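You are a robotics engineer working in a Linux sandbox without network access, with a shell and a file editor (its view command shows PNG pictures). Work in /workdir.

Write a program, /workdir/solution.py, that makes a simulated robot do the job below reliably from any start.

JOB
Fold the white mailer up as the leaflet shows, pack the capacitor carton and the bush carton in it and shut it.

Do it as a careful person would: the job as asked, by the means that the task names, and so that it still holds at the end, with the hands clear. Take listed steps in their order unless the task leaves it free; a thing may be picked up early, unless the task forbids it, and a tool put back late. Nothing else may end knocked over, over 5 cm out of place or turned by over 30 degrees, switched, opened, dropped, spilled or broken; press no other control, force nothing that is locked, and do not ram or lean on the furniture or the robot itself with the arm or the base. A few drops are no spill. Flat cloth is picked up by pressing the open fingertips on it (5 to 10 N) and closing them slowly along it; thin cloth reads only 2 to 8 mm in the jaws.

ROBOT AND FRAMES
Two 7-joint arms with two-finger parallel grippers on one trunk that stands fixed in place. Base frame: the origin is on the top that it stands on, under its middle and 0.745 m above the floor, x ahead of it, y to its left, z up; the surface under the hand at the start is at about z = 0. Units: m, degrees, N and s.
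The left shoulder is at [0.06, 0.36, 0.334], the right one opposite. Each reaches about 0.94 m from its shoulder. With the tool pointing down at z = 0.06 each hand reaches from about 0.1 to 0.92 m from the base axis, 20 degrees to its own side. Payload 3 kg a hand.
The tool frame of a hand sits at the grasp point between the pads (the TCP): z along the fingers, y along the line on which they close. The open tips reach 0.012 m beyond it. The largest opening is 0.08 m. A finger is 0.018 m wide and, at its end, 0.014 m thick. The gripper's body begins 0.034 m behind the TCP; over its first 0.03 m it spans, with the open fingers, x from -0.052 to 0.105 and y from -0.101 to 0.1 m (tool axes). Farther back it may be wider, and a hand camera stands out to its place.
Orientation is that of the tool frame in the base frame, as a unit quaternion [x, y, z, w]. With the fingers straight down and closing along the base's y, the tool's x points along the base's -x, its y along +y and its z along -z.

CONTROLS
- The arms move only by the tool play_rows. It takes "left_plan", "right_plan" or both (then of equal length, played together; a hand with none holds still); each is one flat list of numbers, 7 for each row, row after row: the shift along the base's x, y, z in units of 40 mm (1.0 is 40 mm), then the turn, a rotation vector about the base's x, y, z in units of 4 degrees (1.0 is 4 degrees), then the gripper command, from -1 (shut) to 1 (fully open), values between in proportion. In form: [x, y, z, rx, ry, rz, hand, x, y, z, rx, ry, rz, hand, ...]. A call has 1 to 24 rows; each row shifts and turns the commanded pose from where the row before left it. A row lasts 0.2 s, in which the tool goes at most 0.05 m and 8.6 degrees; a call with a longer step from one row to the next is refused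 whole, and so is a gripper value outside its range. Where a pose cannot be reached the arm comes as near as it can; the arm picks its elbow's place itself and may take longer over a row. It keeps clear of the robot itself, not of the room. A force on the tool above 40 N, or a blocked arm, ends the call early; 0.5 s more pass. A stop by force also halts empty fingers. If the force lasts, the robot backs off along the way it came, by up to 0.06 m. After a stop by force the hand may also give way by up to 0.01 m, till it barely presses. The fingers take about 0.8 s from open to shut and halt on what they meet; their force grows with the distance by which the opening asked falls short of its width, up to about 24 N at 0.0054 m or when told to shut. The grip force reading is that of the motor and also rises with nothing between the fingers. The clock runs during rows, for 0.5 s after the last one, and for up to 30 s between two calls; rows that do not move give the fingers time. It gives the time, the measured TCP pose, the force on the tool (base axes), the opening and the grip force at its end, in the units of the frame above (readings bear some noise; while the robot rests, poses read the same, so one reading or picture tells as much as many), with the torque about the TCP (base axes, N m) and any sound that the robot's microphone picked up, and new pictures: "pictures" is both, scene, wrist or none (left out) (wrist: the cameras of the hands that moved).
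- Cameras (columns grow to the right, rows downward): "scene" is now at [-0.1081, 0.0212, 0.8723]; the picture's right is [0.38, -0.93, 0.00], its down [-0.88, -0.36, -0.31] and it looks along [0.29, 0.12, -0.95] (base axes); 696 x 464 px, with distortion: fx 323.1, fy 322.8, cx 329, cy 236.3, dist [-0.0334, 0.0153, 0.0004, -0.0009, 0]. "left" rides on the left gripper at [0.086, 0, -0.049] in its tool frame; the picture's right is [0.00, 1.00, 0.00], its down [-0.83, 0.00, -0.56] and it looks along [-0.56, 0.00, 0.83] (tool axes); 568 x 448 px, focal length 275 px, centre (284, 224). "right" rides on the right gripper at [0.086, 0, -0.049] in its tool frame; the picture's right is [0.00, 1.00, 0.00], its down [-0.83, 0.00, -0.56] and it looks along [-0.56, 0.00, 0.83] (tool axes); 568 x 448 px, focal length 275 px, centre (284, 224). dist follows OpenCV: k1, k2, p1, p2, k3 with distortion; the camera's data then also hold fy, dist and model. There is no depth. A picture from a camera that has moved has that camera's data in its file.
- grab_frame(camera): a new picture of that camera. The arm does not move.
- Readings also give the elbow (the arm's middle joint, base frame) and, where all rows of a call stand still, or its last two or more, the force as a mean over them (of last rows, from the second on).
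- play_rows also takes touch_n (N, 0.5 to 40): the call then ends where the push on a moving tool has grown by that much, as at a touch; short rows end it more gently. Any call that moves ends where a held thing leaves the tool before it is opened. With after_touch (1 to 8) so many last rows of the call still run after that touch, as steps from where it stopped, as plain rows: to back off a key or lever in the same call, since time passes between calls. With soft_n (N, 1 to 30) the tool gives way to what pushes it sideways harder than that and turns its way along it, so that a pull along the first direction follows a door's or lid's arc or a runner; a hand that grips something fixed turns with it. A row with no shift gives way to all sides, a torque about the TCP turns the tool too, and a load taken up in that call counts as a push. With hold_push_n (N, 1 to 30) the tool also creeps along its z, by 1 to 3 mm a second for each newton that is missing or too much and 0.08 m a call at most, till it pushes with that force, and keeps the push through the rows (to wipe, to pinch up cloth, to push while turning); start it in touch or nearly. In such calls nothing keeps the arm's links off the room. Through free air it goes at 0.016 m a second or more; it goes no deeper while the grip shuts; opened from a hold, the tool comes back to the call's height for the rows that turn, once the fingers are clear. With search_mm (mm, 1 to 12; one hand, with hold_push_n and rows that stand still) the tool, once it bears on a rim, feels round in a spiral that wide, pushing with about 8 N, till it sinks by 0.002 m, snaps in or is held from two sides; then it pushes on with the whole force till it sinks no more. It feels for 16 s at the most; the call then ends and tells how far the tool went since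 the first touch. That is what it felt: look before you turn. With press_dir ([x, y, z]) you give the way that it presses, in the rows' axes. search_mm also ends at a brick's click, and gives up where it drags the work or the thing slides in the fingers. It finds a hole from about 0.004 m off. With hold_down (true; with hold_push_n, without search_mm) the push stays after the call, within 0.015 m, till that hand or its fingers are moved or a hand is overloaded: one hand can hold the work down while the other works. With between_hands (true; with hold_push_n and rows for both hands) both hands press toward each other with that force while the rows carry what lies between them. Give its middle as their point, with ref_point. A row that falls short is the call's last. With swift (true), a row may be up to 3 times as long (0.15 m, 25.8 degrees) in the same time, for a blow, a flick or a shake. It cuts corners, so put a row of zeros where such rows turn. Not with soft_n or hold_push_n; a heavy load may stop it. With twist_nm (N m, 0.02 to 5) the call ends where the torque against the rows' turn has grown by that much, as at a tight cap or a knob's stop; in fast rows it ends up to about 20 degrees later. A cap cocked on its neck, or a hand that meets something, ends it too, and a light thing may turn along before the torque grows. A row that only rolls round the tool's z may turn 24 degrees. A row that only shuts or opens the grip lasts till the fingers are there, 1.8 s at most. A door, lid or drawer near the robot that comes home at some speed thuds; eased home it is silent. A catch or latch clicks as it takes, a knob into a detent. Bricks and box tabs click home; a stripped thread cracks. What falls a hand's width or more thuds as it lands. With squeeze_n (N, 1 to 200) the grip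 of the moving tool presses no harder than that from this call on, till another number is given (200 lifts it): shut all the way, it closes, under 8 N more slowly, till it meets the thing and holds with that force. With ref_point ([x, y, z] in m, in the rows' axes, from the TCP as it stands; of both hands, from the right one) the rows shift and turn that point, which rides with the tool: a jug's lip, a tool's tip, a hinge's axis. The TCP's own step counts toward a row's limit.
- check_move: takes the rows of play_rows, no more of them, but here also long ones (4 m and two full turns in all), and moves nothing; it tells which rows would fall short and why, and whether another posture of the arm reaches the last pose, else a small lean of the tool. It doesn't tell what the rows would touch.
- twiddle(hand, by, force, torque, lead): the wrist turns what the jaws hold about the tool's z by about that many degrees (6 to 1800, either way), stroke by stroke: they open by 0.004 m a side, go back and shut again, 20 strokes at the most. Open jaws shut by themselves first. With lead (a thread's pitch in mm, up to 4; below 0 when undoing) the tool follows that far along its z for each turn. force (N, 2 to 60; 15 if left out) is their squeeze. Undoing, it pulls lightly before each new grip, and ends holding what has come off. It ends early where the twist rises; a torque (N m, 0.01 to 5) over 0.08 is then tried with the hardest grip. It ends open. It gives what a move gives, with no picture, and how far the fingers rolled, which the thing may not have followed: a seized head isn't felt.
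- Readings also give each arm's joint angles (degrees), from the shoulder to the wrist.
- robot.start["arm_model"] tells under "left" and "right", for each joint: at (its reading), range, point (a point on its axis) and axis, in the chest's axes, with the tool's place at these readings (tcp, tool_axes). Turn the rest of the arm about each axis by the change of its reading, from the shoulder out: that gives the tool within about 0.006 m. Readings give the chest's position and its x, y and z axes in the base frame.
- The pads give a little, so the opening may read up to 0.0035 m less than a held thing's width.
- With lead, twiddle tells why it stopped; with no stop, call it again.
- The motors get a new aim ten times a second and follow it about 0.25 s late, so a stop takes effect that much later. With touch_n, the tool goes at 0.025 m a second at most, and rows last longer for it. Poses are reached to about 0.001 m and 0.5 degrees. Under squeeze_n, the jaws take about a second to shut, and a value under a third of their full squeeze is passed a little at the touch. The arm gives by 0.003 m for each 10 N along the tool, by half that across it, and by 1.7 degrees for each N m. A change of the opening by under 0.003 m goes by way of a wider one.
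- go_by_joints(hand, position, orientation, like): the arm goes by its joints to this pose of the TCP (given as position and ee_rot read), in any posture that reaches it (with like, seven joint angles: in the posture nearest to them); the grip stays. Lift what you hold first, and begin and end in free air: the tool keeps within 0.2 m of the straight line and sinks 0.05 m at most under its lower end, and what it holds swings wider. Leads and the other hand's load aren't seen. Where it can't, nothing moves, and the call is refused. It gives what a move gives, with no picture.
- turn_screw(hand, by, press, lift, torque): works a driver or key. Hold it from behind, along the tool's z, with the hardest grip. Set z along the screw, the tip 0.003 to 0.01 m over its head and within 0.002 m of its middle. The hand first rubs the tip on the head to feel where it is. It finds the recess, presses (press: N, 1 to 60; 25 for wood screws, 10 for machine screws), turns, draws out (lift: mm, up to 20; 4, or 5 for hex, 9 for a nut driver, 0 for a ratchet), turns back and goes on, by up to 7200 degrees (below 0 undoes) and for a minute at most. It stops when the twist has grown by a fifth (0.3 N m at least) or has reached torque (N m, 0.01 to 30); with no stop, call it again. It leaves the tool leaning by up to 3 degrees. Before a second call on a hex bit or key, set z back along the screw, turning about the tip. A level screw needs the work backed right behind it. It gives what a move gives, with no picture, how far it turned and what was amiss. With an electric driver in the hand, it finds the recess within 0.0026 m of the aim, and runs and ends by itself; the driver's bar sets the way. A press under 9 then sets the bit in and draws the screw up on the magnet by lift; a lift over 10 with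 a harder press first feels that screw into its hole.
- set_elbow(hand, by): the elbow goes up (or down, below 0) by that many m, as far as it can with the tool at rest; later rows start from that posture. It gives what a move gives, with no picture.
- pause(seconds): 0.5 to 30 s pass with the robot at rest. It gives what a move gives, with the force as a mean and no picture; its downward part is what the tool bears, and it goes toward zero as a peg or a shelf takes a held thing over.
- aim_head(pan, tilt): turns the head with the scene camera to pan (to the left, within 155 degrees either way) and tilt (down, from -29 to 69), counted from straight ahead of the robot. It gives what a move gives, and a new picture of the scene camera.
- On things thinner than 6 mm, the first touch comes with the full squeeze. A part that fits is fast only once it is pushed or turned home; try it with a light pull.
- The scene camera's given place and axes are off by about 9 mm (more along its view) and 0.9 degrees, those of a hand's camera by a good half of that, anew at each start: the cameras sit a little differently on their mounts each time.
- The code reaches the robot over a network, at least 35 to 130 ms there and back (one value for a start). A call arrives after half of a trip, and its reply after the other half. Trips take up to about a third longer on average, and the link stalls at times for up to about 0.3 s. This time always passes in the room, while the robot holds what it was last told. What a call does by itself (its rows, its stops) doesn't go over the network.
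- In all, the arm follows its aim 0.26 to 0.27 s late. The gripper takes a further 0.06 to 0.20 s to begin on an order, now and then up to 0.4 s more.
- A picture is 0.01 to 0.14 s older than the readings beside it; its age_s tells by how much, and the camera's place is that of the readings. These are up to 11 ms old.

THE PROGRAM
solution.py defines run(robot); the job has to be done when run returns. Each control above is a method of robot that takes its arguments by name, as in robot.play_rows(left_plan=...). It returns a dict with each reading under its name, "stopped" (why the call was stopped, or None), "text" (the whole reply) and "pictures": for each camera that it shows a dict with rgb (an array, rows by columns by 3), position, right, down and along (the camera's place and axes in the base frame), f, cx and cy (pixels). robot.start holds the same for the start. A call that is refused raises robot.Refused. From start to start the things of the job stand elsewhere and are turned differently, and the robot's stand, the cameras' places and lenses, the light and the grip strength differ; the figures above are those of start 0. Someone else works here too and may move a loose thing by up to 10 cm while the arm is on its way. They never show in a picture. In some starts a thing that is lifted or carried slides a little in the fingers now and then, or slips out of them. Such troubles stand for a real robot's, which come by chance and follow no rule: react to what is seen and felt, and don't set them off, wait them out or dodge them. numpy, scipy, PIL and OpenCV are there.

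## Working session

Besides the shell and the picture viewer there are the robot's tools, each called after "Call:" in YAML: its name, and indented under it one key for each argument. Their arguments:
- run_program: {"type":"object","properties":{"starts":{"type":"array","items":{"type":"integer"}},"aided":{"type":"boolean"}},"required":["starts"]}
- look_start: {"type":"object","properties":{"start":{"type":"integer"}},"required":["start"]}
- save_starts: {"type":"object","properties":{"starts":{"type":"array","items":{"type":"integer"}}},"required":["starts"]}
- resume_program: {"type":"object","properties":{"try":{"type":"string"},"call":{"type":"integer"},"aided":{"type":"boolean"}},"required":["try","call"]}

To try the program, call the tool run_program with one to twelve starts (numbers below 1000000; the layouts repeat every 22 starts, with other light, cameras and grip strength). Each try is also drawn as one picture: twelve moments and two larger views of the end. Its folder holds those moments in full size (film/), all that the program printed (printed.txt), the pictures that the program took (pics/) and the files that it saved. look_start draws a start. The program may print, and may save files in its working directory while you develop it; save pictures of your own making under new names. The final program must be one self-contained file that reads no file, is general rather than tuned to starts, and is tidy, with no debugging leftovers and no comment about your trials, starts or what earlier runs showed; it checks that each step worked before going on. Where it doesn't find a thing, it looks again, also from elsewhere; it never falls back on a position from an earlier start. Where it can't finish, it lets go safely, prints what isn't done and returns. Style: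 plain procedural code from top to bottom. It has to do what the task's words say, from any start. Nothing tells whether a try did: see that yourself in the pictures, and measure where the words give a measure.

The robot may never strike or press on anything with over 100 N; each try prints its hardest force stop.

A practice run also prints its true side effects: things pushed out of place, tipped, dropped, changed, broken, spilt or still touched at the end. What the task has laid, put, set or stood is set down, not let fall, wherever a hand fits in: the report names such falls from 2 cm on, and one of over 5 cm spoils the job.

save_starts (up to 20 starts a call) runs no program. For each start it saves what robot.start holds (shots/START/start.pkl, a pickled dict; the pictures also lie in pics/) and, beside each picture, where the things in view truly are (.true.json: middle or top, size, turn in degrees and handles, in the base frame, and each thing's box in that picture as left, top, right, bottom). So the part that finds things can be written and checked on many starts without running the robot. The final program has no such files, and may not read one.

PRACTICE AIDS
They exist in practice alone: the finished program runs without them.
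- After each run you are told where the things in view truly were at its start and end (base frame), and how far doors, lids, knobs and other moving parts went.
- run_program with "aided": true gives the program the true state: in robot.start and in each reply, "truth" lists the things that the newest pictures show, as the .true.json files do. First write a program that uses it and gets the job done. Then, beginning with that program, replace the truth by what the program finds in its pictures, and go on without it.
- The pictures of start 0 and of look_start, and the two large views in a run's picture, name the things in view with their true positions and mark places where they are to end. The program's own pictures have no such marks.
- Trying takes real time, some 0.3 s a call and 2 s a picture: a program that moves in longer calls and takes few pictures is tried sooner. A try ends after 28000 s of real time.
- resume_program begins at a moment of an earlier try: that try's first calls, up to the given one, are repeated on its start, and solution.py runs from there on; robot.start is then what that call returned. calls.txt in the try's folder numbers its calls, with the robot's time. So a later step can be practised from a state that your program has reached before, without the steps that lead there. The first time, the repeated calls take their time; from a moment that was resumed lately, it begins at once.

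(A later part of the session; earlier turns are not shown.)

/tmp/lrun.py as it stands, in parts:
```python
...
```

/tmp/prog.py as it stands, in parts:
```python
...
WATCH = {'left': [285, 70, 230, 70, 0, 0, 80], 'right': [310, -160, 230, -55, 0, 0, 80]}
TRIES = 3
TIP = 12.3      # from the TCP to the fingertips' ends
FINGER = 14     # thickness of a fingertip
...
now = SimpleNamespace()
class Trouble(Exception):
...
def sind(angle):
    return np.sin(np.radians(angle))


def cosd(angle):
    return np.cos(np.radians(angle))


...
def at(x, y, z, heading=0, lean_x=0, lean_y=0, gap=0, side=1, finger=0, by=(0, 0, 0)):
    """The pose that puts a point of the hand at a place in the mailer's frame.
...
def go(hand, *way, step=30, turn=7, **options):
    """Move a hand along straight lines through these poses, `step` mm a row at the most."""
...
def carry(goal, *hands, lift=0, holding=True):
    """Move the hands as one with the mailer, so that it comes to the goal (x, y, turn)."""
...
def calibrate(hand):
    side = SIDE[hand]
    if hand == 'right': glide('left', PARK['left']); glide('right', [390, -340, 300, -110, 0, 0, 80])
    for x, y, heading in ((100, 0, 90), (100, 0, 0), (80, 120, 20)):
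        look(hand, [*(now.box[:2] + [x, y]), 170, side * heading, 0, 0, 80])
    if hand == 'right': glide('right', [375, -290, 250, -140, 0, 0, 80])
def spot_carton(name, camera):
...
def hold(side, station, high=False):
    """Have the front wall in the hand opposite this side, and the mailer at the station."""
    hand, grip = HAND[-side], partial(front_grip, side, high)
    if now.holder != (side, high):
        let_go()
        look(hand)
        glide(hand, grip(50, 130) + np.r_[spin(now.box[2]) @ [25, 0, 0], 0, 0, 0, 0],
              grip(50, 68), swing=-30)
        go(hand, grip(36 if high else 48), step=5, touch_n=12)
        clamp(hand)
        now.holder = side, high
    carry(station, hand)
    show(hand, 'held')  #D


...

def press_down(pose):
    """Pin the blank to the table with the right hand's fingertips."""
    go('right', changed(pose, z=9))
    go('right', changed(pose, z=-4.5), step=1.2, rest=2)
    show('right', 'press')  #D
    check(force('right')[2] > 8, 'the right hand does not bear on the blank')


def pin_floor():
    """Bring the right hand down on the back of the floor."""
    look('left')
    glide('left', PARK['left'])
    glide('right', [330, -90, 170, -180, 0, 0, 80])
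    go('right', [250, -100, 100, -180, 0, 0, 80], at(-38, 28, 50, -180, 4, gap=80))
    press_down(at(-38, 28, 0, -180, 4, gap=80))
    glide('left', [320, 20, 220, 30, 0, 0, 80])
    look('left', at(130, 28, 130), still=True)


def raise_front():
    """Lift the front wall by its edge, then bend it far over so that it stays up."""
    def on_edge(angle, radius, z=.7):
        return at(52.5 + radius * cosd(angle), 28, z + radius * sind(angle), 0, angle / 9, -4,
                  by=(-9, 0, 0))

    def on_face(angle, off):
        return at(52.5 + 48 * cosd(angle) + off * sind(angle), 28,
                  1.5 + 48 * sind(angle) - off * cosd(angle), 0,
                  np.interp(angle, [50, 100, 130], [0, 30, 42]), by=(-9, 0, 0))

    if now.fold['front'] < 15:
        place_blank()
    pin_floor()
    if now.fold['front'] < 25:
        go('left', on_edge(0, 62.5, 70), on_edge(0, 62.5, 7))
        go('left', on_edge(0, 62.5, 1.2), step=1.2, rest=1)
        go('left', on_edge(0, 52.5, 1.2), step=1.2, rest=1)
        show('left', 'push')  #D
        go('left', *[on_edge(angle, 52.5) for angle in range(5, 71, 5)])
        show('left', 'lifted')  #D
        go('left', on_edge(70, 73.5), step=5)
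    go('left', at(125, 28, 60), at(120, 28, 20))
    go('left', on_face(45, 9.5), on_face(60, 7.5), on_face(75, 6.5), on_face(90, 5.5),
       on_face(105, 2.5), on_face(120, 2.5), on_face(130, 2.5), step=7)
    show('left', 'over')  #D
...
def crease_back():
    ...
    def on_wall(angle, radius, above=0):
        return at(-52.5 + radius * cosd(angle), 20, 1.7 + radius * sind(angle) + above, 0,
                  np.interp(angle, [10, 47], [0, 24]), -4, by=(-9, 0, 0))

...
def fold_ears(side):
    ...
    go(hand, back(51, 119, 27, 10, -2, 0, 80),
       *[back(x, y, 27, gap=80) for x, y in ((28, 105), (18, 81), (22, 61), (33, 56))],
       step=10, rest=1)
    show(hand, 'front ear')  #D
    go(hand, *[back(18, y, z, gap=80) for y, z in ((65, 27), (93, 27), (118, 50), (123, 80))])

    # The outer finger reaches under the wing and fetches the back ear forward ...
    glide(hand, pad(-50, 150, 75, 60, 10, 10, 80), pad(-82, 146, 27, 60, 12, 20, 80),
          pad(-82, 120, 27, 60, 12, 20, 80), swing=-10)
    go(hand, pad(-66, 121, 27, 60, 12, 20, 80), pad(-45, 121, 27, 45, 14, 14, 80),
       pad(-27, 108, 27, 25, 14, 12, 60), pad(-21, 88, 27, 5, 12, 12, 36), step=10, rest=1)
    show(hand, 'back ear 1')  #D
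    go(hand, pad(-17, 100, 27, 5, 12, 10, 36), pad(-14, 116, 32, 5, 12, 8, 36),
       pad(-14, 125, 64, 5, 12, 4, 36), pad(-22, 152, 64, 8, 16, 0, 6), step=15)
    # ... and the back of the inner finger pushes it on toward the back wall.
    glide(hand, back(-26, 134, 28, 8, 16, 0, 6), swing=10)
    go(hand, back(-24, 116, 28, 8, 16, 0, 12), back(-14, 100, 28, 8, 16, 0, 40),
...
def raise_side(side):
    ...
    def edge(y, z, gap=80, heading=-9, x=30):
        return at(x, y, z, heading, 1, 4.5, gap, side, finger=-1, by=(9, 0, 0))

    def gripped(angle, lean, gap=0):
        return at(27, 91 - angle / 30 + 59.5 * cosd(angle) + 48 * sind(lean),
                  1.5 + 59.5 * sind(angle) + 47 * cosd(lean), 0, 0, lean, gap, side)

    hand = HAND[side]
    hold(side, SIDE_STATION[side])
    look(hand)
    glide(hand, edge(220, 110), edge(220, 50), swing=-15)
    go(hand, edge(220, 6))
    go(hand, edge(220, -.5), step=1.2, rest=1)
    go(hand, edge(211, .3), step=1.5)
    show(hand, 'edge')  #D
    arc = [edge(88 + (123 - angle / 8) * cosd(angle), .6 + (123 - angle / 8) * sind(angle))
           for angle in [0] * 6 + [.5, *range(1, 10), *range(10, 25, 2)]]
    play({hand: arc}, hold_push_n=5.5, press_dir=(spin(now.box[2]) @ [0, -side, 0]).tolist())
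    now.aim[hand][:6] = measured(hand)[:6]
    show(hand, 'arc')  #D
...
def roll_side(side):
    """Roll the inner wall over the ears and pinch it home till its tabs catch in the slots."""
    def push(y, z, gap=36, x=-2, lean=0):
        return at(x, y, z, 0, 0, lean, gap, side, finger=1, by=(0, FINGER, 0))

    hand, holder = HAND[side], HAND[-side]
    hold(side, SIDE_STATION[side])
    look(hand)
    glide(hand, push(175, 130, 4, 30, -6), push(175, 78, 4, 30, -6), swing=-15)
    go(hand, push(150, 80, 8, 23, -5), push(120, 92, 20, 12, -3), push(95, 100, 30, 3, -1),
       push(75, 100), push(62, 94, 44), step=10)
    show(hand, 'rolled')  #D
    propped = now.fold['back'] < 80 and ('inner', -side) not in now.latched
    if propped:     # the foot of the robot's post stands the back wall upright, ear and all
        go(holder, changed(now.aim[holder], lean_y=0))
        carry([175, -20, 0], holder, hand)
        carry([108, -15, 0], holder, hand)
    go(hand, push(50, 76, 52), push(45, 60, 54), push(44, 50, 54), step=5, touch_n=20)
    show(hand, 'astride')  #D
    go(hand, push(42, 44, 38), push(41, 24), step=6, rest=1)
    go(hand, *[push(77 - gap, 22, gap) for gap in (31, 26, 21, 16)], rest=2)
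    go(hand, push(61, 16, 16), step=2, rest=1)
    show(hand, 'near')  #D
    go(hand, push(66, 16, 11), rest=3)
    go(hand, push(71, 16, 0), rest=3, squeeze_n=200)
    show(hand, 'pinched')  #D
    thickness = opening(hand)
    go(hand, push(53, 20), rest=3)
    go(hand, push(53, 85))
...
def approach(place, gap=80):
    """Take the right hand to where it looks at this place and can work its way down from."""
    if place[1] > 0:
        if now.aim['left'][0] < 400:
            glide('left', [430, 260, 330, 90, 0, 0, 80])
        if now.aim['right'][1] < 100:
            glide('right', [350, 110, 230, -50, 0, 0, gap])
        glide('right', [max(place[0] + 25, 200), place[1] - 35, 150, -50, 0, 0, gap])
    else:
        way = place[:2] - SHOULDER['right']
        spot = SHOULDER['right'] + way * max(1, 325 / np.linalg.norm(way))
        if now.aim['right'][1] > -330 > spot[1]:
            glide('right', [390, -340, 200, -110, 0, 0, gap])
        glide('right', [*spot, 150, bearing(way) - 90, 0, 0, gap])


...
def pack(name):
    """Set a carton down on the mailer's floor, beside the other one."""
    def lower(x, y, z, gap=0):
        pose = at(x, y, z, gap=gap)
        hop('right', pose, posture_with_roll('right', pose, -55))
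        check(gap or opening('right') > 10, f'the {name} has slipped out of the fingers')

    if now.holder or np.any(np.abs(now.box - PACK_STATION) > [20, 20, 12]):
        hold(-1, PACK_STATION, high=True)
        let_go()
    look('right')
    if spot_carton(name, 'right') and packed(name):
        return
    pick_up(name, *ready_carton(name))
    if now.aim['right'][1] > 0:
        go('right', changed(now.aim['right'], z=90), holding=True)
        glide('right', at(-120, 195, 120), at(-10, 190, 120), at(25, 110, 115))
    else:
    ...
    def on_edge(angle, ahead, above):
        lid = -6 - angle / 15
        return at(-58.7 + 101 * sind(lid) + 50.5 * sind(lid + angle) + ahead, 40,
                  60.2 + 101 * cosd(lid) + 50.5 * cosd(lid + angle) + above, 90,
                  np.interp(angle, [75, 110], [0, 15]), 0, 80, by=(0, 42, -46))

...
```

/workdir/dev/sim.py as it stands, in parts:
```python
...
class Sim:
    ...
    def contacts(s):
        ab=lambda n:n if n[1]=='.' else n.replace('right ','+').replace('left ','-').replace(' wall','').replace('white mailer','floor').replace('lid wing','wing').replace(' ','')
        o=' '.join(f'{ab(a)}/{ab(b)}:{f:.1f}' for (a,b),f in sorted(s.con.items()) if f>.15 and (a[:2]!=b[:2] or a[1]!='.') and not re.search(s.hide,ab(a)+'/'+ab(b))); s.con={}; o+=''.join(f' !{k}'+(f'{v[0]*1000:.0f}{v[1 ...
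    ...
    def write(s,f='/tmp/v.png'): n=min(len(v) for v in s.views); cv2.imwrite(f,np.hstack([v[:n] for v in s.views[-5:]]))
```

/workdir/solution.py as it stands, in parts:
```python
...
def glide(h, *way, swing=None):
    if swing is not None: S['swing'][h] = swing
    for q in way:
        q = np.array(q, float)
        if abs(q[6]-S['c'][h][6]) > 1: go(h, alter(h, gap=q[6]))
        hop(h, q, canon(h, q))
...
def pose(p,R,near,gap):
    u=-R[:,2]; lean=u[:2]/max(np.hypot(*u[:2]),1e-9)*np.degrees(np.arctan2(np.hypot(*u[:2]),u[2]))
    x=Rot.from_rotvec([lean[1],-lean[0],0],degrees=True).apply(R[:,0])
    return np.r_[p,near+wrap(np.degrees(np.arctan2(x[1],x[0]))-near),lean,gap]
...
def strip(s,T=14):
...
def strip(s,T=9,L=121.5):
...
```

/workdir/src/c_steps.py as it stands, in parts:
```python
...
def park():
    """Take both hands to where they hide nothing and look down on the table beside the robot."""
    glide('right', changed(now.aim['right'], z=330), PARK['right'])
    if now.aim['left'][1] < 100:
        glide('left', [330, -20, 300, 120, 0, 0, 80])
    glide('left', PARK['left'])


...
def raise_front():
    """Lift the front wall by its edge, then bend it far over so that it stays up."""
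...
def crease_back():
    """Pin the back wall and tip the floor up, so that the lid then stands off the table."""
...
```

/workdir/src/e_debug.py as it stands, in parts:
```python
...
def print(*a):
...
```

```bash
    now.cartons[name] = SimpleNamespace(place=np.array([t['centre'][0]*1000, t['centre'][1]*1000, t['yaw']]), size=CARTONS[name]); return True
def search_carton(name):
    for c in ('scene', 'left', 'right'):
        if spot_carton(name, c) and name == 'bush carton': return
def find_carton(name):
    approach(now.cartons[name].place); spot_carton(name, 'right')
E
cat > e_debug.py <<'E'


import pickle
np.set_printoptions(precision=1, suppress=True, linewidth=220)
D = SimpleNamespace(T={}, seen=set(), n=0, calls=0, log=[], step='', stop=99, troubles=0, limit=1, save=True)
class Halt(BaseException): pass
TN = {'front': 'front wall', 'back': 'back wall', 'lid': 'lid', 'tuck': 'tuck flap'}
for _s, _n in ((1, 'right '), (-1, 'left ')):
    TN.update({(k, _s): _n + v for k, v in (('front ear', 'front ear'), ('back ear', 'back ear'), ('outer', 'outer wall'), ('top', 'wall top'), ('inner', 'inner wall'), ('wing', 'lid wing'))})
def short(k): return {'front': 'F', 'back': 'B'}.get(k, k) if isinstance(k, str) else ''.join(w[0] for w in k[0].split()) + '+-'[k[1] < 0]
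_print = print
def print(*a):
    open('log.txt', 'a').write(' '.join(map(str, a)) + '\n')
    if str(a[0]).startswith(('While', 'Not done', 'The mailer')): _print(' '.join(map(str, a))[:160])
def take_truth(r):
    D.seen = set()
    for t in r.get('truth', []):
        n = t['name'].replace('white mailer ', ''); o = D.T.get(n, t); D.T[n] = t; D.seen.add(n)
        if 'now' not in t and 'centre' in t and n != 'white mailer' and 'carton' not in n and np.linalg.norm(np.subtract(o['centre'], t['centre'])) > .003: print('   MOVED', n, o['centre'], t['centre'])
def true_box():
    t = D.T['white mailer']; return np.array([t['centre'][0]*1000, t['centre'][1]*1000, wrap(t['yaw']-90)])
def true_folds(): return {k: D.T[n]['now'] for k, n in TN.items() if n in D.seen}
def save_view(r, camera, tag):
    D.n += 1
    if 'pictures' in r and D.save:
        p = dict(r['pictures'][camera]); p['rgb'] = cv2.imencode('.png', p['rgb'])[1]
        pickle.dump(dict(pic=p, camera=camera, tag=tag, step=D.step, truth=dict(D.T), seen=D.seen, aim={h: measured(h) for h in SIDE}, box=now.box, fold=dict(now.fold), reading={k: v for k, v in now.reading.items() if k not in ('pictures', 'truth')}, mounts=now.mounts, cartons=now.cartons, holder=now.holder), open(f'v{D.n:03d}.pkl', 'wb'))
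def debug_reply(r):
    take_truth(r); open('texts.txt', 'a').write(r['text'] + '\n====\n')
    odd = [l[:170] for l in r['text'].split('\n') if any(w in l for w in ('short', 'sound', 'leant', 'heard', 'stopped'))]
    if odd: print('   !!', odd)
def show(h, tag=''):
    m = measured(h); t = D.T.get('white mailer'); I = lambda v: ','.join(f'{x:.0f}' for x in v); f = true_folds()
    last = D.__dict__.setdefault('last', {}); ch = {k: v for k, v in f.items() if abs(v - last.get(k, 0)) > 1.5}; last.update(ch)
    print(' ', tag, h[0], I(in_box(m)[:3]), 'F', I(force(h)), f'w{m[6]:.0f}', ' '.join(f'{short(k)}={v:.0f}' for k, v in ch.items()), f"@{I(true_box())} t{t.get('tilt')}" if t else '', 'J', I(now.reading[h + '_joint angles']), now.robot.contacts() if hasattr(now.robot, 'contacts') else '')
def debug_step(n, title):
    if hasattr(now.robot, 'contacts'): print('   ', now.robot.contacts())
    n += D.first; D.step = title; print(n, title, 't', now.reading.get('time_s'), 'box', now.box)
    pickle.dump(({k: v for k, v in now.__dict__.items() if k not in ('robot', 'reading')}, now.reading.get('time_s')), open(f's{n:02d}.pkl', 'wb'))
    if n >= D.stop: raise Halt
def debug_trouble():
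    for h in SIDE: show(h, 'TROUBLE')
    D.troubles += 1
    if D.troubles >= D.limit: raise Halt
D.first = 0; D.state = None
_run, _begin = run, begin
def begin(robot):
    take_truth(robot.start)
    if not D.state: return _begin(robot)
    now.robot = robot; now.reading = robot.pause(seconds=.5); now.__dict__.update(pickle.loads(D.state)[0])
def run(robot):
    del STEPS[:D.first]
    try: _run(robot)
    except Halt: pass
E
cd ..; cat > mk.py <<'E'
#!/usr/bin/env python3
"""mk.py truth|debug|final [stop=N] [limit=N] [from=RUN:STEP]"""
import sys,re,glob,pickle
mode=sys.argv[1]; o=dict(a.split('=') for a in sys.argv[2:]); R=lambda n:open(f'/workdir/src/{n}.py').read()
s=R('a_motion')+R('b_model')+R('d_truth' if mode=='truth' else 'b_vision')+R('c_steps')
if mode=='final': s=''.join(l for l in s.splitlines(True) if not l.rstrip().endswith('#D'))
else:
    s+=R('e_debug')+f"D.stop={o.get('stop',99)}; D.limit={o.get('limit',1)}; D.save={o.get('save',1)}\n"
    if 'from' in o:
        r,n=o['from'].split(':'); d=glob.glob(f'/workdir/runs/{r}*')[0]; b=open(f'{d}/s{int(n):02d}.pkl','rb').read(); t=pickle.loads(b)[1]
        s+=f"D.first={n}; D.state={b!r}\n"
        print(d,[l.strip() for l in open(d+'/calls.txt') if re.match(r'\d+ [\d.]+ s',l) and abs(float(l.split()[1])-t)<.7])
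    if 'extra' in o: s+=open(o['extra']).read()
open(o.get('out','/workdir/solution.py'),'w').write(s)
E
chmod +x mk.py; cp solution.py dev/last_experiment.py; ./mk.py truth out=/tmp/prog.py; cat > /tmp/lrun.py <<'E'
import sys,os; sys.path.insert(0,'/workdir/dev'); os.makedirs('/tmp/w',exist_ok=True); os.chdir('/tmp/w')
from sim import Sim
exec(open('/tmp/prog.py').read()); print=_print
import re
AM=eval(re.search(r'^AM = (.*)$',open('/workdir/dev/lib1.py').read(),re.M).group(1))
Sim.check_move=lambda s,**k:{'text':''}
def start(box,peaks={},kin=True):
    Sim.kin=kin; r=Sim(box,peaks); r.start['arm_model']=AM; begin(r); from_truth(); return r
E
cat > /tmp/t.py <<'E'
exec(open('/tmp/lrun.py').read())
r=start((192,-112,0)); check=lambda *a:0; from_truth=lambda:0
now.cartons={'capacitor carton':SimpleNamespace(place=np.array([175,195,-40.]),size=(62,40,18)),'bush carton':SimpleNamespace(place=np.array([290,-610,20.]),size=(55,36,17))}
spot_carton=lambda *a:True
def show(h,tag=''): print('  ',tag,np.round(now.reading[h+'_joint angles']).astype(int).tolist(),re.sub(r' !~.:\d+','',r.contacts()))
park(); r.contacts()
for t,f,*a in STEPS[2:]:
    print(t); f(*a); print('      ',re.sub(r' !~.:\d+','',r.contacts()))
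E
python3 /tmp/t.py 2>&1 | grep -v '^ *$' | cut -c1-150
```

```text
measuring the left camera
placing the blank
measuring the right camera
raising the front wall
   press [55, 20, 22, 167, 38, -5, 38]  !Lpole:7 !Rpost:9
   push [62, 31, -1, 131, -4, 22, -115]  !Lpole:1 !gap-55L.bulgeR.wrist !Lleaf:-15
   lifted [57, 23, 6, 133, 5, 31, -122]  !Lleaf:-5 !gap-57L.bulgeR.wrist
   over [35, 34, 23, 124, 28, 52, -145]  !gap-50L.bulgeR.wrist !Lleaf:-4
        !gap-13L.bulgeR.wrist !Lleaf:2
creasing the back wall
   press [54, 20, 29, 169, 41, -9, 40]  !Rpost:9
   push [67, 29, 0, 134, -4, 21, -109]  !gap-53L.bulgeR.wrist
   tipped [49, 22, 15, 130, 20, 45, -132]  !gap-57L.bulgeR.wrist
        !gap-38L.bulgeR.wrist !Lpole:9 !Rj4:174
raising the back wall
   press [59, 30, -43, 164, -62, -23, 61]  !Rleaf:-4
   wing [-34, 21, 77, 160, -57, 5, 7] 
   over [61, 21, -16, 134, 54, 66, -86]  !Rleaf:-2 !Rj4:173 !Lpole:4 !Lleaf:-1
        !Lpole:4
folding the left ears
   held [-1, 16, 30, 165, -30, 3, -32]  !Rleaf:3
   front ear [55, 16, 1, 155, -2, 8, -123]  !Rleaf:3 !Lpole:0 !Lshirt:11 !gap29L.bodyR.block
   back ear 1 [-4, 34, 48, 152, -53, 10, -83]  !Lpole:-10 !gap12L.bodyR.block
   back ear 2 [28, 18, 31, 152, 22, 26, -135]  !Lpole:-7 !gap20L.bodyR.block
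        !Lpole:12
raising the left wall
   held [0, 16, 28, 165, -30, 2, -32]  !Rleaf:3
   edge [40, 19, 3, 165, -25, -7, -121]  !Lpole:0 !Lshirt:0
   arc [10, 9, 36, 166, -18, 4, -126]  !Lshirt:0
   curl [13, 10, 33, 165, -17, 5, -118] 
   pulled [24, 5, 34, 149, -13, 34, -110]  !gap11L.bodyR.wrist
        !gap26L.bodyR.block
rolling the left wall in
   held [0, 16, 28, 165, -30, 2, -32]  !Rleaf:3
   rolled [81, 2, -20, 159, 2, 20, -120]  !Lpole:0
   astride [106, 3, -21, 173, 12, 4, -108]  !Rleaf:5 !gap18L.bodyR.wrist !Lj4:174 !L-SHORT:38
   near [83, 13, 7, 169, 34, -3, -124]  !gap9L.bodyR.body
   pinched [82, 13, 8, 169, 34, -3, -124]  !gap14L.bodyR.block
        !gap15L.bodyR.block !Lj4:174 !L-SHORT:2 !Lpole:9
folding the right ears
   held [19, 16, 22, 165, -26, -1, -11]  !Lshirt:1 !Lpole:4
   front ear [49, 13, 1, 163, -4, 4, -138]  !Lpole:4 !Lshirt:0 !Rleaf:4 !gap29L.blockR.body
   back ear 1 [-15, 29, 52, 161, -44, 9, -108]  !Rj4:174 !R-SHORT:3 !gap12L.blockR.body
   back ear 2 [23, 12, 31, 160, 19, 27, -148]  !gap25L.blockR.body
raising the right wall
   held [20, 16, 21, 164, -27, -1, -11]  !Lpole:4 !Lshirt:0
   edge [31, 18, 1, 169, -29, -8, -140]  !Rj4:176 !R-SHORT:19
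   arc [-22, 7, 57, 172, -23, 4, -143] 
   curl [-14, 8, 49, 170, -22, 5, -135] 
   pulled [2, -5, 56, 160, -3, 29, -132]  !gap11L.wristR.body
        !gap26L.blockR.body
rolling the right wall in
   held [20, 16, 21, 164, -27, -1, -11]  !Lpole:4 !Lshirt:0
   rolled [46, -6, 11, 168, 4, 17, -138] 
   astride [47, 7, 9, 165, -8, 8, -129]  !gap19L.blockR.body
   near [53, 15, 1, 163, -14, 2, -123]  !gap15L.blockR.body
   pinched [53, 15, 1, 163, -14, 1, -124]  !gap15L.blockR.body
        !gap16L.blockR.body
packing the capacitor carton
   held [10, 35, 47, 130, -42, 39, -52]  !Lpole:-26 !Lshirt:0 !Lleaf:3 !gap-23L.wristR.body
   gripped -40 0 [76, 35, 2, 121, -2, 24, -60]  !Lpole:-36 !Lleaf:11 !gap-31L.wristR.body !Rpole:-1 !Rshirt:0
   in [54, 14, 1, 165, -20, 1, -55]  !Rpole:-0 !Rleaf:-1
packing the bush carton
   gripped -160 0 [-48, 17, 0, 163, -4, 0, -64]  !Rleaf:-9
   in [43, 18, 9, 157, -24, 6, -55]  !Rleaf:-54 !Rj4:173
folding the right wing
   held [38, 11, 13, 157, 8, 16, -47]  !Lpole:-36 !gap-30L.wristR.body !Lleaf:-2
   wing 90 [88, -3, -34, 158, 39, 36, -98]  !gap7L.blockR.body
   wing 170 [95, -3, -41, 161, 54, 43, -179]  !gap7L.blockR.body
        !gap15L.bodyR.body !Lleaf:11
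folding the left wing
   held [-7, 13, 46, 162, -21, 15, -31]  !Lleaf:11
   wing 90 [103, 3, -45, 152, 45, 38, -99]  !gap21L.bodyR.block
   wing 170 [105, 3, -46, 155, 60, 46, -179]  !gap7L.bodyR.block !Lpole:1
        !gap11L.bodyR.body !Lpole:10
folding the tuck flap
   held [-1, 17, 42, 155, -23, 18, -27]  !Rleaf:5
   bent [83, -1, -32, 147, 44, 67, -65]  !gap17L.bodyR.block
   pushed [77, -4, -8, 158, 25, 34, -42]  !gap23L.bodyR.wrist !Rleaf:5 !Lpost:8
shutting the lid
   held [10, 14, 44, 160, -20, 14, -17]  !Rleaf:5 !gap20L.blockR.wrist
   lid 30 [74, -16, -5, 162, 25, 44, -85]  !gap20L.blockR.wrist !Lpole:7 !Rpost:1
   creased [71, 5, -11, 153, 36, 40, -107] 
   on [77, -3, -14, 158, 26, 37, -95] 
   foot [82, -7, -9, 163, 30, 33, -89] 
   tucked [84, 1, -9, 162, 51, 27, -107]  !Rpost:9
   pressed [85, 5, -6, 160, 83, 15, -137]  !Rj5:83
```

```bash
cd /workdir; grep "J \[" runs/078_start0/printed.txt | sed 's/ e \[[^]]*\]//; s/ w[0-9].*@/ @/' | cut -c1-130; grep -A6 "^def main" runs/078_start0/solution.py | cut -c1-200; grep -h "J \[" runs/084_start0/printed.txt | sed 's/ e \[[^]]*\]//; s/ w[0-9].*@/ @/' | cut -c1-130
```

```text
down l [-174.3   90.6   25.3] F [-0.5  0.4  0. ] @[ 291. -108.    2.] 0 tilt 0 J [ 77  22   7 165  11 -26 -95]
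32 l [-146.9   88.    73.8] F [-0.4 -0.2 -0.1] @[ 291. -108.    3.] 0 tilt 1 J [ 70  10  10 168   9 -17 -85]
40 l [-122.7   86.9   85.5] F [-0.4 -0.5 -1.7] @[ 291. -108.    5.] 0 tilt 2 J [ 61   8  18 167  17 -15 -51]
92 l [ -8.7 107.5 118.1] F [-1.6  0.8  0.3] @[ 292. -108.    2.] 0 tilt 0 J [-36  27  75 156 -58  10   2]
away r [ 100.4 -190.7  130.9] F [-1.4  0.1 -1.1] @[ 296. -109.    2.] 1 tilt 0 J [-13 -14  28 167  16  26   0]
carried l [-48.7 105.9 186.8] F [-1.1  0.8  0.7] @[ 215. -110.   36.] -7 tilt 40 J [ 66 -20   6 167  40  20 -62]
134 l [ 31.3 107.2  84. ] F [1.3 0.6 4.3] @[ 226. -112.    2.] -7 tilt 0 J [ 55  21 -10 134  52  65 -86]
open l [-43.4 105.6 116.3] F [0.2 0.2 0.7] @[248. -84.   2.] -2 tilt 0 J [ 71  -5   3 164  76  10 -89]
free l [ 40.2 150.1 140.2] F [0.2 0.5 0.3] @[248. -84.   2.] -2 tilt 0 J [ 51 -10   1 162   0  28 -68]
took r [ 53.1 -68.8  26.2] F [-0.1 -0.4  1.8] @[248. -86.   2.] -2 tilt 0 J [  6  14  25 170 -13  -7 -45]
behind l [-47.2 100.1  26.2] F [1.  0.7 0.7] @[250. -75.   2.] 0 tilt 0 J [  6  29  38 164 -29 -12 -52]
be l [-24.   54.4  30.4] F [0.8 0.4 0.9] @[250. -76.   2.] 0 tilt 0 J [  1  34  44 150 -60   6 -86]
fe l [ 22.3 115.5  27.5] F [-0.5  0.2 -0.1] @[250. -75.   2.] 0 tilt 0 J [  52   15    3  157   -6    7 -119]
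rolled r [ 53.2 -78.9  59.9] F [-0.1 -0.6  1. ] @[251. -80.  44.] 0 tilt 16 J [  11    4   33  164   95   14 -140]
by l [ 25.8 167.2  84.3] F [0.  0.3 0.4] @[251. -80.  44.] 0 tilt 16 J [  64   -1   -8  168   33    8 -157]
ABORT at [ 303.6 -144.3   31.2  -89.9    1.3   -9.9    2.7] r [ 53.6 -70.3  31.2] F [ 0.1 -1.7  0.7] @[250. -77.   6.] 0 tilt 3 J 
ABORT at [275.7  43.6 104.1   0.1   0.2   1.7  80. ] l [ 25.7 117.6 104.1] F [ 0.2  1.8 -0.7] @[250. -77.   6.] 0 tilt 3 J [  56  
def main():
    S['c']['right']=B(28,-124,-5,-160,4*cosd(-160),4*sind(-160),80); S['swing']['right']=-60
    back(); over()
    fly('right',[320,-170,130,-100,0,0,80]); take(1); carry('right',lambda:fgrip(1),[(250,-74,0)]); grab('scene'); bear(1); fear(1); grab('scene'); strip(1); roll(1); grab('left'); grab('right')
    go('left',alter('left',gap=30,y=S['c']['left'][1]),rest=2); go('left',alter('left',z=120)); show('left','end'); grab('left'); grab('right')
a l [-0.6 93.4 95.2] F [0.2 0.3 3.1] @[247. -78.   2.] 0 tilt 0 J [  67    2   -5  158    0   20 -119]
175 l [-0.3 94.5 95. ] F [-0.1  0.5  1.8] @[176. -20.   2.] 0 tilt 0 J [  69   -9   -1  173   -1   16 -111]
 r [ 54.1 -71.7  26.1] F [-0.6  0.5 -0.5] @[176. -20.   2.] 0 tilt 0 J [ 29  12  19 166 -27   4 -15]
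140 l [ 0.  95.1 94.7] F [-2.   1.4  0.7] @[141. -15.   2.] -1 tilt 0 J [112 -15 -50 174 -36  20 -82]
 r [ 54.1 -71.3  25.6] F [ 1.2 -2.  -0.9] @[141. -15.   2.] -1 tilt 0 J [ 36  12  17 168 -28   2  -8]
118 l [-0.6 95.2 94.8] F [-1.2  2.7  0.5] @[119. -14.   2.] 0 tilt 0 J [122 -18 -58 174 -44  22 -72]
 r [ 53.8 -70.9  26. ] F [ 2.2 -1.4  5.9] @[119. -14.   2.] 0 tilt 0 J [ 42  11  15 170 -28   1  -4]
108 l [ 0.2 94.  94.9] F [0.6 1.6 0.5] @[110. -15.   2.] 0 tilt 0 J [124 -18 -58 174 -45  22 -70]
 r [ 54.7 -71.4  26. ] F [ 3.5 -2.3  4.3] @[110. -15.   2.] 0 tilt 0 J [ 45  11  14 170 -28   1  -3]
b l [ 0.1 73.2 61.1] F [0.1 0.1 2.4] @[109. -15.   2.] 0 tilt 0 J [ 158    1  -74  172   11    8 -107]
d l [-0.6 73.6 26.7] F [-0.5 -2.   1. ] @[109. -15.   2.] 0 tilt 0 J [  96   11   -4  168   40    2 -129]
```

```bash
cd /workdir; grep -h "^push l\|^hold r\|^47 l" runs/06*_start0/printed.txt runs/07[0-6]_start0/printed.txt | grep "J \[" | sed 's/ e \[[^]]*\]//; s/ w[0-9].*@/ @/' | cut -c1-130 | uniq | tail -12; grep -l "^push l" runs/0[5-7]*/printed.txt | tr '\n' ' '; head -3 runs/078_start0/calls.txt
```

```text
push l [62.2  8.4  2.1] F [6.8 0.8 1.7] @[ 194. -111.    2.] 0 tilt 0 J [ 17  44  45 127 -59  38 -73]
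hold r [-65.8  21.1   3.2] F [-5.9 -7.2 24.6] @[ 194. -111.    2.] 0 tilt 0 J [ 56  17  23 171  27  -7  52]
push l [62.9 17.5  1.4] F [11.3  3.   0.2] @[ 194. -111.    2.] 0 tilt 0 J [ 16  43  45 128 -59  38 -72]
hold r [  30.  -126.7    3.6] F [0.9 0.1 1.1] @[ 277. -129.    2.] -1 tilt 0 J [  1  21  31 173  37 -19 -26]
hold r [-67.5  19.    3.2] F [-6.  -2.  26.4] @[ 194. -112.    2.] 0 tilt 0 J [ 56  17  24 171  27  -7  52]
push l [62.1 20.3  2.1] F [7.6 1.1 0.1] @[ 194. -112.    2.] 0 tilt 0 J [ 16  43  45 129 -59  38 -72]
hold r [  27.9 -127.     3.3] F [-2.6 -2.2 22.9] @[ 294. -108.    2.] -1 tilt 0 J [ 27  18  -1 172   0 -14   6]
hold r [  28.4 -125.     3.3] F [-1.2 -2.7 26.9] @[ 294. -105.    2.] 1 tilt 0 J [ 52  24 -37 168 -53 -18  50]
hold r [-67.5  19.    3.2] F [-6.  -2.  26.4] @[ 194. -112.    2.] 0 tilt 0 J [ 56  17  24 171  27  -7  52]
push l [62.1 20.3  2.1] F [7.6 1.1 0.1] @[ 194. -112.    2.] 0 tilt 0 J [ 16  43  45 129 -59  38 -72]
hold r [  28.7 -124.5    3.3] F [-0.  -6.  27.1] @[ 291. -108.    2.] 0 tilt 0 J [ 53  24 -38 167 -56 -18  53]
hold r [-66.5  19.4   2.9] F [-8.1 -2.8 27.2] @[ 194. -112.    2.] 0 tilt 0 J [ 61  16  10 172  -5  -7  75]
runs/051_start0/printed.txt runs/052_start0/printed.txt runs/055_start0/printed.txt runs/056_start0/printed.txt runs/064_start0/printed.txt runs/065_start0/printed.txt runs/066_start0/printed.txt runs/072_start0/printed.txt 1 1.0 s pause
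2 3.6 s go_by_joints
3 5.6 s go_by_joints
```

```bash
cd /workdir; grep -A4 "^def main" runs/072_start0/solution.py runs/064_start0/solution.py | cut -c1-260; python3 - <<'E'
import re
def sub(f,a,b,n=1):
    s=open(f).read(); assert a in s,a; open(f,'w').write(s.replace(a,b) if n==0 else s.replace(a,b,n))
open('/workdir/ed.py','w').write('''def sub(f,a,b,n=1):
    f=f'/workdir/src/{f}.py'; s=open(f).read(); assert a in s,a; assert n==0 or s.count(a)==1,('many',a); open(f,'w').write(s.replace(a,b))
def put(f,name,text):
    import ast
    f=f'/workdir/src/{f}.py'; s=open(f).read(); L=s.split('\\n'); n=[n for n in ast.parse(s).body if getattr(n,'name',0)==name][0]
    L[n.lineno-1:n.end_lineno+(0 if text else 2)]=text.strip('\\n').split('\\n') if text else []; open(f,'w').write('\\n'.join(L))
''')
E
cat > /tmp/t2.py <<'E'
exec(open('/tmp/lrun.py').read())
def show(h,tag=''): print('  ',tag,np.round(now.reading[h+'_joint angles']).astype(int).tolist(),re.sub(r' !~.:\d+','',r.contacts()))
check=lambda *a:0; _ft=from_truth
for x in (192,215):
  for sw in (-40,-60,-75):
    from_truth=_ft; r=start((x,-112,0)); from_truth=lambda:0; park(); glide('right',[375,-290,250,-140,0,0,80]); print(x,sw)
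    def look(hand,pose=None,expected=None,still=False): glide(hand,WATCH[hand] if pose is None else pose,swing=sw if pose is not None and pose[3]==0 else 0); r.contacts()
    raise_front(); crease_back()
E
python3 /tmp/t2.py | cut -c1-120
```

```text
runs/072_start0/solution.py:def main():
runs/072_start0/solution.py-    S['c']['right']=B(-37,28,-6,-180,4,gap=80)
runs/072_start0/solution.py-    flip(); back(); over()
runs/072_start0/solution.py-    fly('right',[350,-170,150,-100,0,0,80]); show('right','fly',True)
runs/072_start0/solution.py-    take(1); carry('right',lambda:fgrip(1),[(245,-85,0)]); bear(1); fear(1); strip(1); roll(1); grab('scene')
--
runs/064_start0/solution.py:def main():
runs/064_start0/solution.py-    S['c']['right']=B(-37,28,-6,-180,4,gap=80); S['c']['right'][:2]=measured('right')[:2]
runs/064_start0/solution.py-    flip()
192 -40
   press [55, 20, 22, 167, 38, -5, 38]  !Lpole:7 !Rpost:9
   push [38, 33, 20, 129, -31, 26, -96]  !gap-17L.bulgeR.wrist !Lleaf:-15
   lifted [29, 27, 32, 132, -17, 33, -106]  !Lleaf:-5 !gap-26L.bulgeR.wrist
   over [9, 46, 48, 125, 1, 48, -127]  !gap-19L.bulgeR.wrist !Lleaf:-4 !Lpole:-58
   press [54, 20, 29, 169, 41, -9, 40]  !Rpost:9
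   push [43, 32, 20, 132, -31, 24, -90]  !gap-16L.bulgeR.wrist
   tipped [19, 29, 45, 131, -2, 43, -116]  !gap-27L.bulgeR.wrist
192 -60
   press [55, 20, 22, 167, 38, -5, 38]  !Lpole:7 !Rpost:9
   push [31, 35, 27, 128, -39, 28, -91]  !gap-7L.bulgeR.wrist !Lleaf:-15 !Lpole:3
   lifted [21, 30, 39, 132, -25, 34, -100]  !Lpole:8 !Lleaf:-5 !gap-16L.bulgeR.wrist
   over [3, 51, 52, 125, -8, 48, -121]  !gap-11L.bulgeR.wrist !Lleaf:-4 !Lpole:-58
   press [54, 20, 29, 169, 41, -9, 40]  !Rpost:9
   push [35, 34, 27, 131, -40, 27, -84]  !gap-7L.bulgeR.wrist
   tipped [11, 34, 52, 131, -11, 43, -110]  !gap-17L.bulgeR.wrist !Lpole:-2
192 -75
   press [55, 20, 22, 167, 38, -5, 38]  !Lpole:7 !Rpost:9
   push [26, 37, 31, 128, -43, 30, -88]  !gap-1L.bulgeR.wrist !Lpole:-12 !Lleaf:-15
   lifted [17, 32, 43, 132, -30, 36, -97]  !Lpole:-7 !Lleaf:-5 !gap-11L.bulgeR.wrist
   over [1, 54, 55, 125, -12, 48, -117]  !Lpole:-58 !gap-7L.bulgeR.wrist !Lleaf:-4
   press [54, 20, 29, 169, 41, -9, 40]  !Rpost:9
   push [31, 35, 31, 131, -44, 29, -81]  !gap-2L.bulgeR.wrist
   tipped [7, 37, 55, 130, -16, 44, -106]  !gap-11L.bulgeR.wrist !Lpole:-17
215 -40
   press [54, 19, 18, 166, 31, -4, 40]  !Lpole:7
   push [38, 34, 18, 127, -28, 26, -100]  !gap-25L.bulgeR.wrist !Lleaf:-35
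   lifted [30, 28, 29, 130, -16, 34, -109]  !Lleaf:-25 !gap-33L.bulgeR.wrist
   over [11, 45, 45, 122, 3, 50, -130]  !gap-26L.bulgeR.wrist !Lleaf:-24 !Lpole:-58
   press [53, 20, 24, 169, 34, -7, 42] 
   push [43, 32, 19, 131, -29, 25, -94]  !gap-24L.bulgeR.wrist !Lleaf:5
   tipped [20, 29, 41, 129, 0, 45, -119]  !gap-33L.bulgeR.wrist
215 -60
   press [54, 19, 18, 166, 31, -4, 40]  !Lpole:7
   push [31, 36, 25, 126, -37, 29, -95]  !Lleaf:-35 !gap-14L.bulgeR.wrist !Lpole:-3
   lifted [22, 30, 37, 130, -24, 35, -104]  !Lpole:2 !Lleaf:-25 !gap-23L.bulgeR.wrist
   over [5, 50, 50, 122, -5, 50, -124]  !gap-16L.bulgeR.wrist !Lleaf:-24 !Lpole:-58
   press [53, 20, 24, 169, 34, -7, 42] 
   push [35, 34, 25, 130, -37, 27, -88]  !gap-14L.bulgeR.wrist !Lleaf:5
   tipped [12, 34, 49, 128, -9, 45, -113]  !gap-24L.bulgeR.wrist !Lpole:-5
215 -75
   press [54, 19, 18, 166, 31, -4, 40]  !Lpole:7
   push [26, 37, 29, 126, -41, 30, -92]  !Lleaf:-35 !gap-8L.bulgeR.wrist !Lpole:-18
   lifted [18, 32, 41, 129, -28, 36, -101]  !Lpole:-13 !Lleaf:-25 !gap-17L.bulgeR.wrist
   over [2, 53, 53, 122, -10, 51, -120]  !Lpole:-58 !gap-11L.bulgeR.wrist !Lleaf:-24
   press [53, 20, 24, 169, 34, -7, 42] 
   push [31, 35, 29, 129, -42, 29, -85]  !gap-9L.bulgeR.wrist !Lpole:6 !Lleaf:5
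   tipped [8, 36, 53, 128, -14, 46, -110]  !gap-18L.bulgeR.wrist !Lpole:-21
```

```bash
cd /workdir; python3 - <<'E'
from ed import *
c='c_steps'
sub(c,"""    def on_edge(angle, radius, z=.7):
        return at(52.5 + radius * cosd(angle), 28, z + radius * sind(angle), 0, angle / 9, -4,
                  by=(-9, 0, 0))
""","""    def on_edge(angle, radius, z=-.3):
        return at(52.5 + radius * cosd(angle), 54, z + radius * sind(angle), 0, angle / 9, 13,
                  by=CORNER)
""")
sub(c,"off * sind(angle), 28,","off * sind(angle), 54,")
sub(c,"[0, 30, 42]), by=(-9, 0, 0))","[0, 30, 42]),\n                  np.interp(angle, [75, 130], [13, 4]), by=CORNER)")
sub(c,"on_edge(0, 62.5, 7))","on_edge(0, 62.5, 6))"); sub(c,"62.5, 1.2)","62.5, .2)"); sub(c,"52.5, 1.2)","52.5, .2)")
sub(c,"cosd(angle), 20, 1.7 + radius","cosd(angle), 48, .7 + radius"); sub(c,"[0, 24]), -4, by=(-9, 0, 0))","[0, 24]), 13, by=CORNER)")
sub(c,"at(-38, 28,","at(-38, 22,",0); sub(c,"at(130, 28, 130)","at(120, 50, 130, 0, 0, 10)",0)
sub(c,"def press_down(pose):","CORNER = (-9, -FINGER, 0)   # the rear outer corner of the shut fingertips\n\n\ndef press_down(pose):")
sub(c,"""    propped = now""","""    go(hand, push(50, 76, 52), push(45, 60, 54), push(44, 50, 54), step=5, touch_n=20)
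    go(hand, push(42, 44, 38), push(41, 26), step=6, rest=1)
    show(hand, 'astride')  #D
    propped = now""")
sub(c,"""        carry([175, -20, 0], holder, hand)
        carry([108, -15, 0], holder, hand)
    go(hand, push(50, 76, 52), push(45, 60, 54), push(44, 50, 54), step=5, touch_n=20)
    show(hand, 'astride')  #D
    go(hand, push(42, 44, 38), push(41, 24), step=6, rest=1)
""","""        carry([175, -25, 0], holder, hand)
        carry([108, -18, 0], holder, hand)
        show(hand, 'propped')  #D
""")
sub(c,"push(175, 78, 4, 30, -6), swing=-15)","push(175, 78, 4, 30, -6))")
sub(c,"glide(hand, edge(220, 110), edge(220, 50), swing=-15)","glide(hand, edge(190, 110), edge(200, 40), swing=-30)")
sub(c,"    go(hand, edge(220, 6))","    go(hand, edge(220, 15), edge(220, 6))")
sub(c,"pad(-82, 120, 27, 60, 12, 20, 80), swing=-10)","pad(-82, 120, 27, 60, 12, 20, 80), swing=5)")
sub(c,"""[20, 20, 12]):
""","""[20, 20, 12]):
        glide('right', ASIDE)
""")
sub(c,"[390, -340, 200, -110, 0, 0, gap]","ASIDE"); sub(c,"[390, -340, 300, -110, 0, 0, 80]","ASIDE"); sub('d_truth',"[390, -340, 300, -110, 0, 0, 80]","ASIDE"); sub('d_truth',"[375, -290, 250, -140, 0, 0, 80]","ASIDE")
sub('a_motion',"TRIES = 3","ASIDE = [370, -310, 240, -120, 0, 0, 80]    # the right hand, between those two\nTRIES = 3")
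sub(c,"grip(50, 68), swing=-30)","grip(50, 68), swing=-10 if high else -30)")
E
./mk.py truth out=/tmp/prog.py; python3 /tmp/t.py 2>&1 | grep -v '^ *$' | sed 's/ !gap[12][0-9][^ ]*//; s/ !Lshirt:[0-9]*//; s/ !.leaf:[0-9]\+//g; s/, / /g' | grep '!\|^[a-z]\|prop\|edge' | cut -c1-150
```

```text
measuring the left camera
placing the blank
measuring the right camera
raising the front wall
   press [54 20 24 167 45 -6 32]  !Lpole:7 !Rj4:173 !Rpost:5
   push [43 31 15 142 2 -2 -127]  !Lpole:1 !gap-3L.bulgeR.wrist !Lleaf:-23
   lifted [26 23 33 145 7 9 -131]  !Lleaf:-14 !gap-7L.bulgeR.wrist
   over [5 45 49 130 3 43 -131]  !gap-25L.bulgeR.wrist !Lleaf:-4 !Lpole:-58
        !Lpole:-54
creasing the back wall
   press [54 21 30 168 48 -9 35]  !Rpost:3
   push [51 29 13 145 0 -5 -119]  !gap4L.bulgeR.wrist
   tipped [5 28 55 144 12 22 -134]  !gap-1L.bulgeR.wrist
        !gap1L.bulgeR.wrist !Lpole:0 !Rpost:3 !Rj4:174
raising the back wall
   press [59 30 -43 164 -62 -23 61]  !Rleaf:-4
   over [61 21 -16 134 54 66 -86]  !Rleaf:-2 !Rj4:173 !Lpole:4 !Lleaf:-1
        !Lpole:4
folding the left ears
   front ear [55 16 1 155 -2 8 -123]  !Lpole:0
   back ear 1 [0 31 45 153 -41 7 -92]  !Lpole:-2
   back ear 2 [28 18 31 152 22 26 -135]  !Lpole:1
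        !Lpole:12
raising the left wall
   edge [40 20 1 163 -35 -7 -113] 
rolling the left wall in
   rolled [0 3 59 159 -9 20 -113]  !Lpole:0
   propped [41 14 25 164 -62 7 -53]  !gap9L.bodyR.body
        !Lj4:173 !Lpole:9
folding the right ears
   held [19 16 22 165 -26 -1 -11]  !Lpole:4
   front ear [49 13 1 163 -4 4 -138]  !Lpole:4
   back ear 1 [-11 26 51 163 -33 7 -117]  !Rj4:174 !R-SHORT:1
raising the right wall
   held [20 16 21 164 -27 -1 -11]  !Lpole:4
   edge [31 18 0 168 -33 -8 -137]  !Rj4:173
rolling the right wall in
   held [20 16 21 164 -27 -1 -11]  !Lpole:4
packing the capacitor carton
   held [17 31 39 131 -34 35 -57]  !Lpole:-1
   gripped -40 0 [76 35 2 121 -2 24 -60]  !Lpole:-36 !Rpole:-1 !Rshirt:0
   in [54 14 1 165 -20 1 -55]  !Rpole:-0 !Rleaf:-1
packing the bush carton
   gripped -160 0 [-48 17 0 163 -4 0 -64]  !Rj4:173
   in [43 18 9 157 -24 6 -55]  !Rleaf:-54 !Rj4:173
folding the right wing
   held [50 11 2 157 15 17 -53]  !Lpole:-36 !gap-30L.wristR.body !Lleaf:-2
   wing 90 [88 -3 -34 158 39 36 -98]  !gap7L.blockR.body
   wing 170 [95 -3 -41 161 54 43 -179]  !gap7L.blockR.body
folding the left wing
   wing 170 [105 3 -46 155 60 46 -179]  !gap7L.bodyR.block !Lpole:1
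        !Lpole:10
folding the tuck flap
   pushed [77 -4 -8 158 25 34 -42]  !Lpost:8
shutting the lid
   lid 30 [74 -16 -5 162 25 44 -85]  !Lpole:7 !Rpost:1
   tucked [84 1 -9 162 51 27 -107]  !Rpost:9
   pressed [85 5 -6 160 83 15 -137]  !Rj5:83
```

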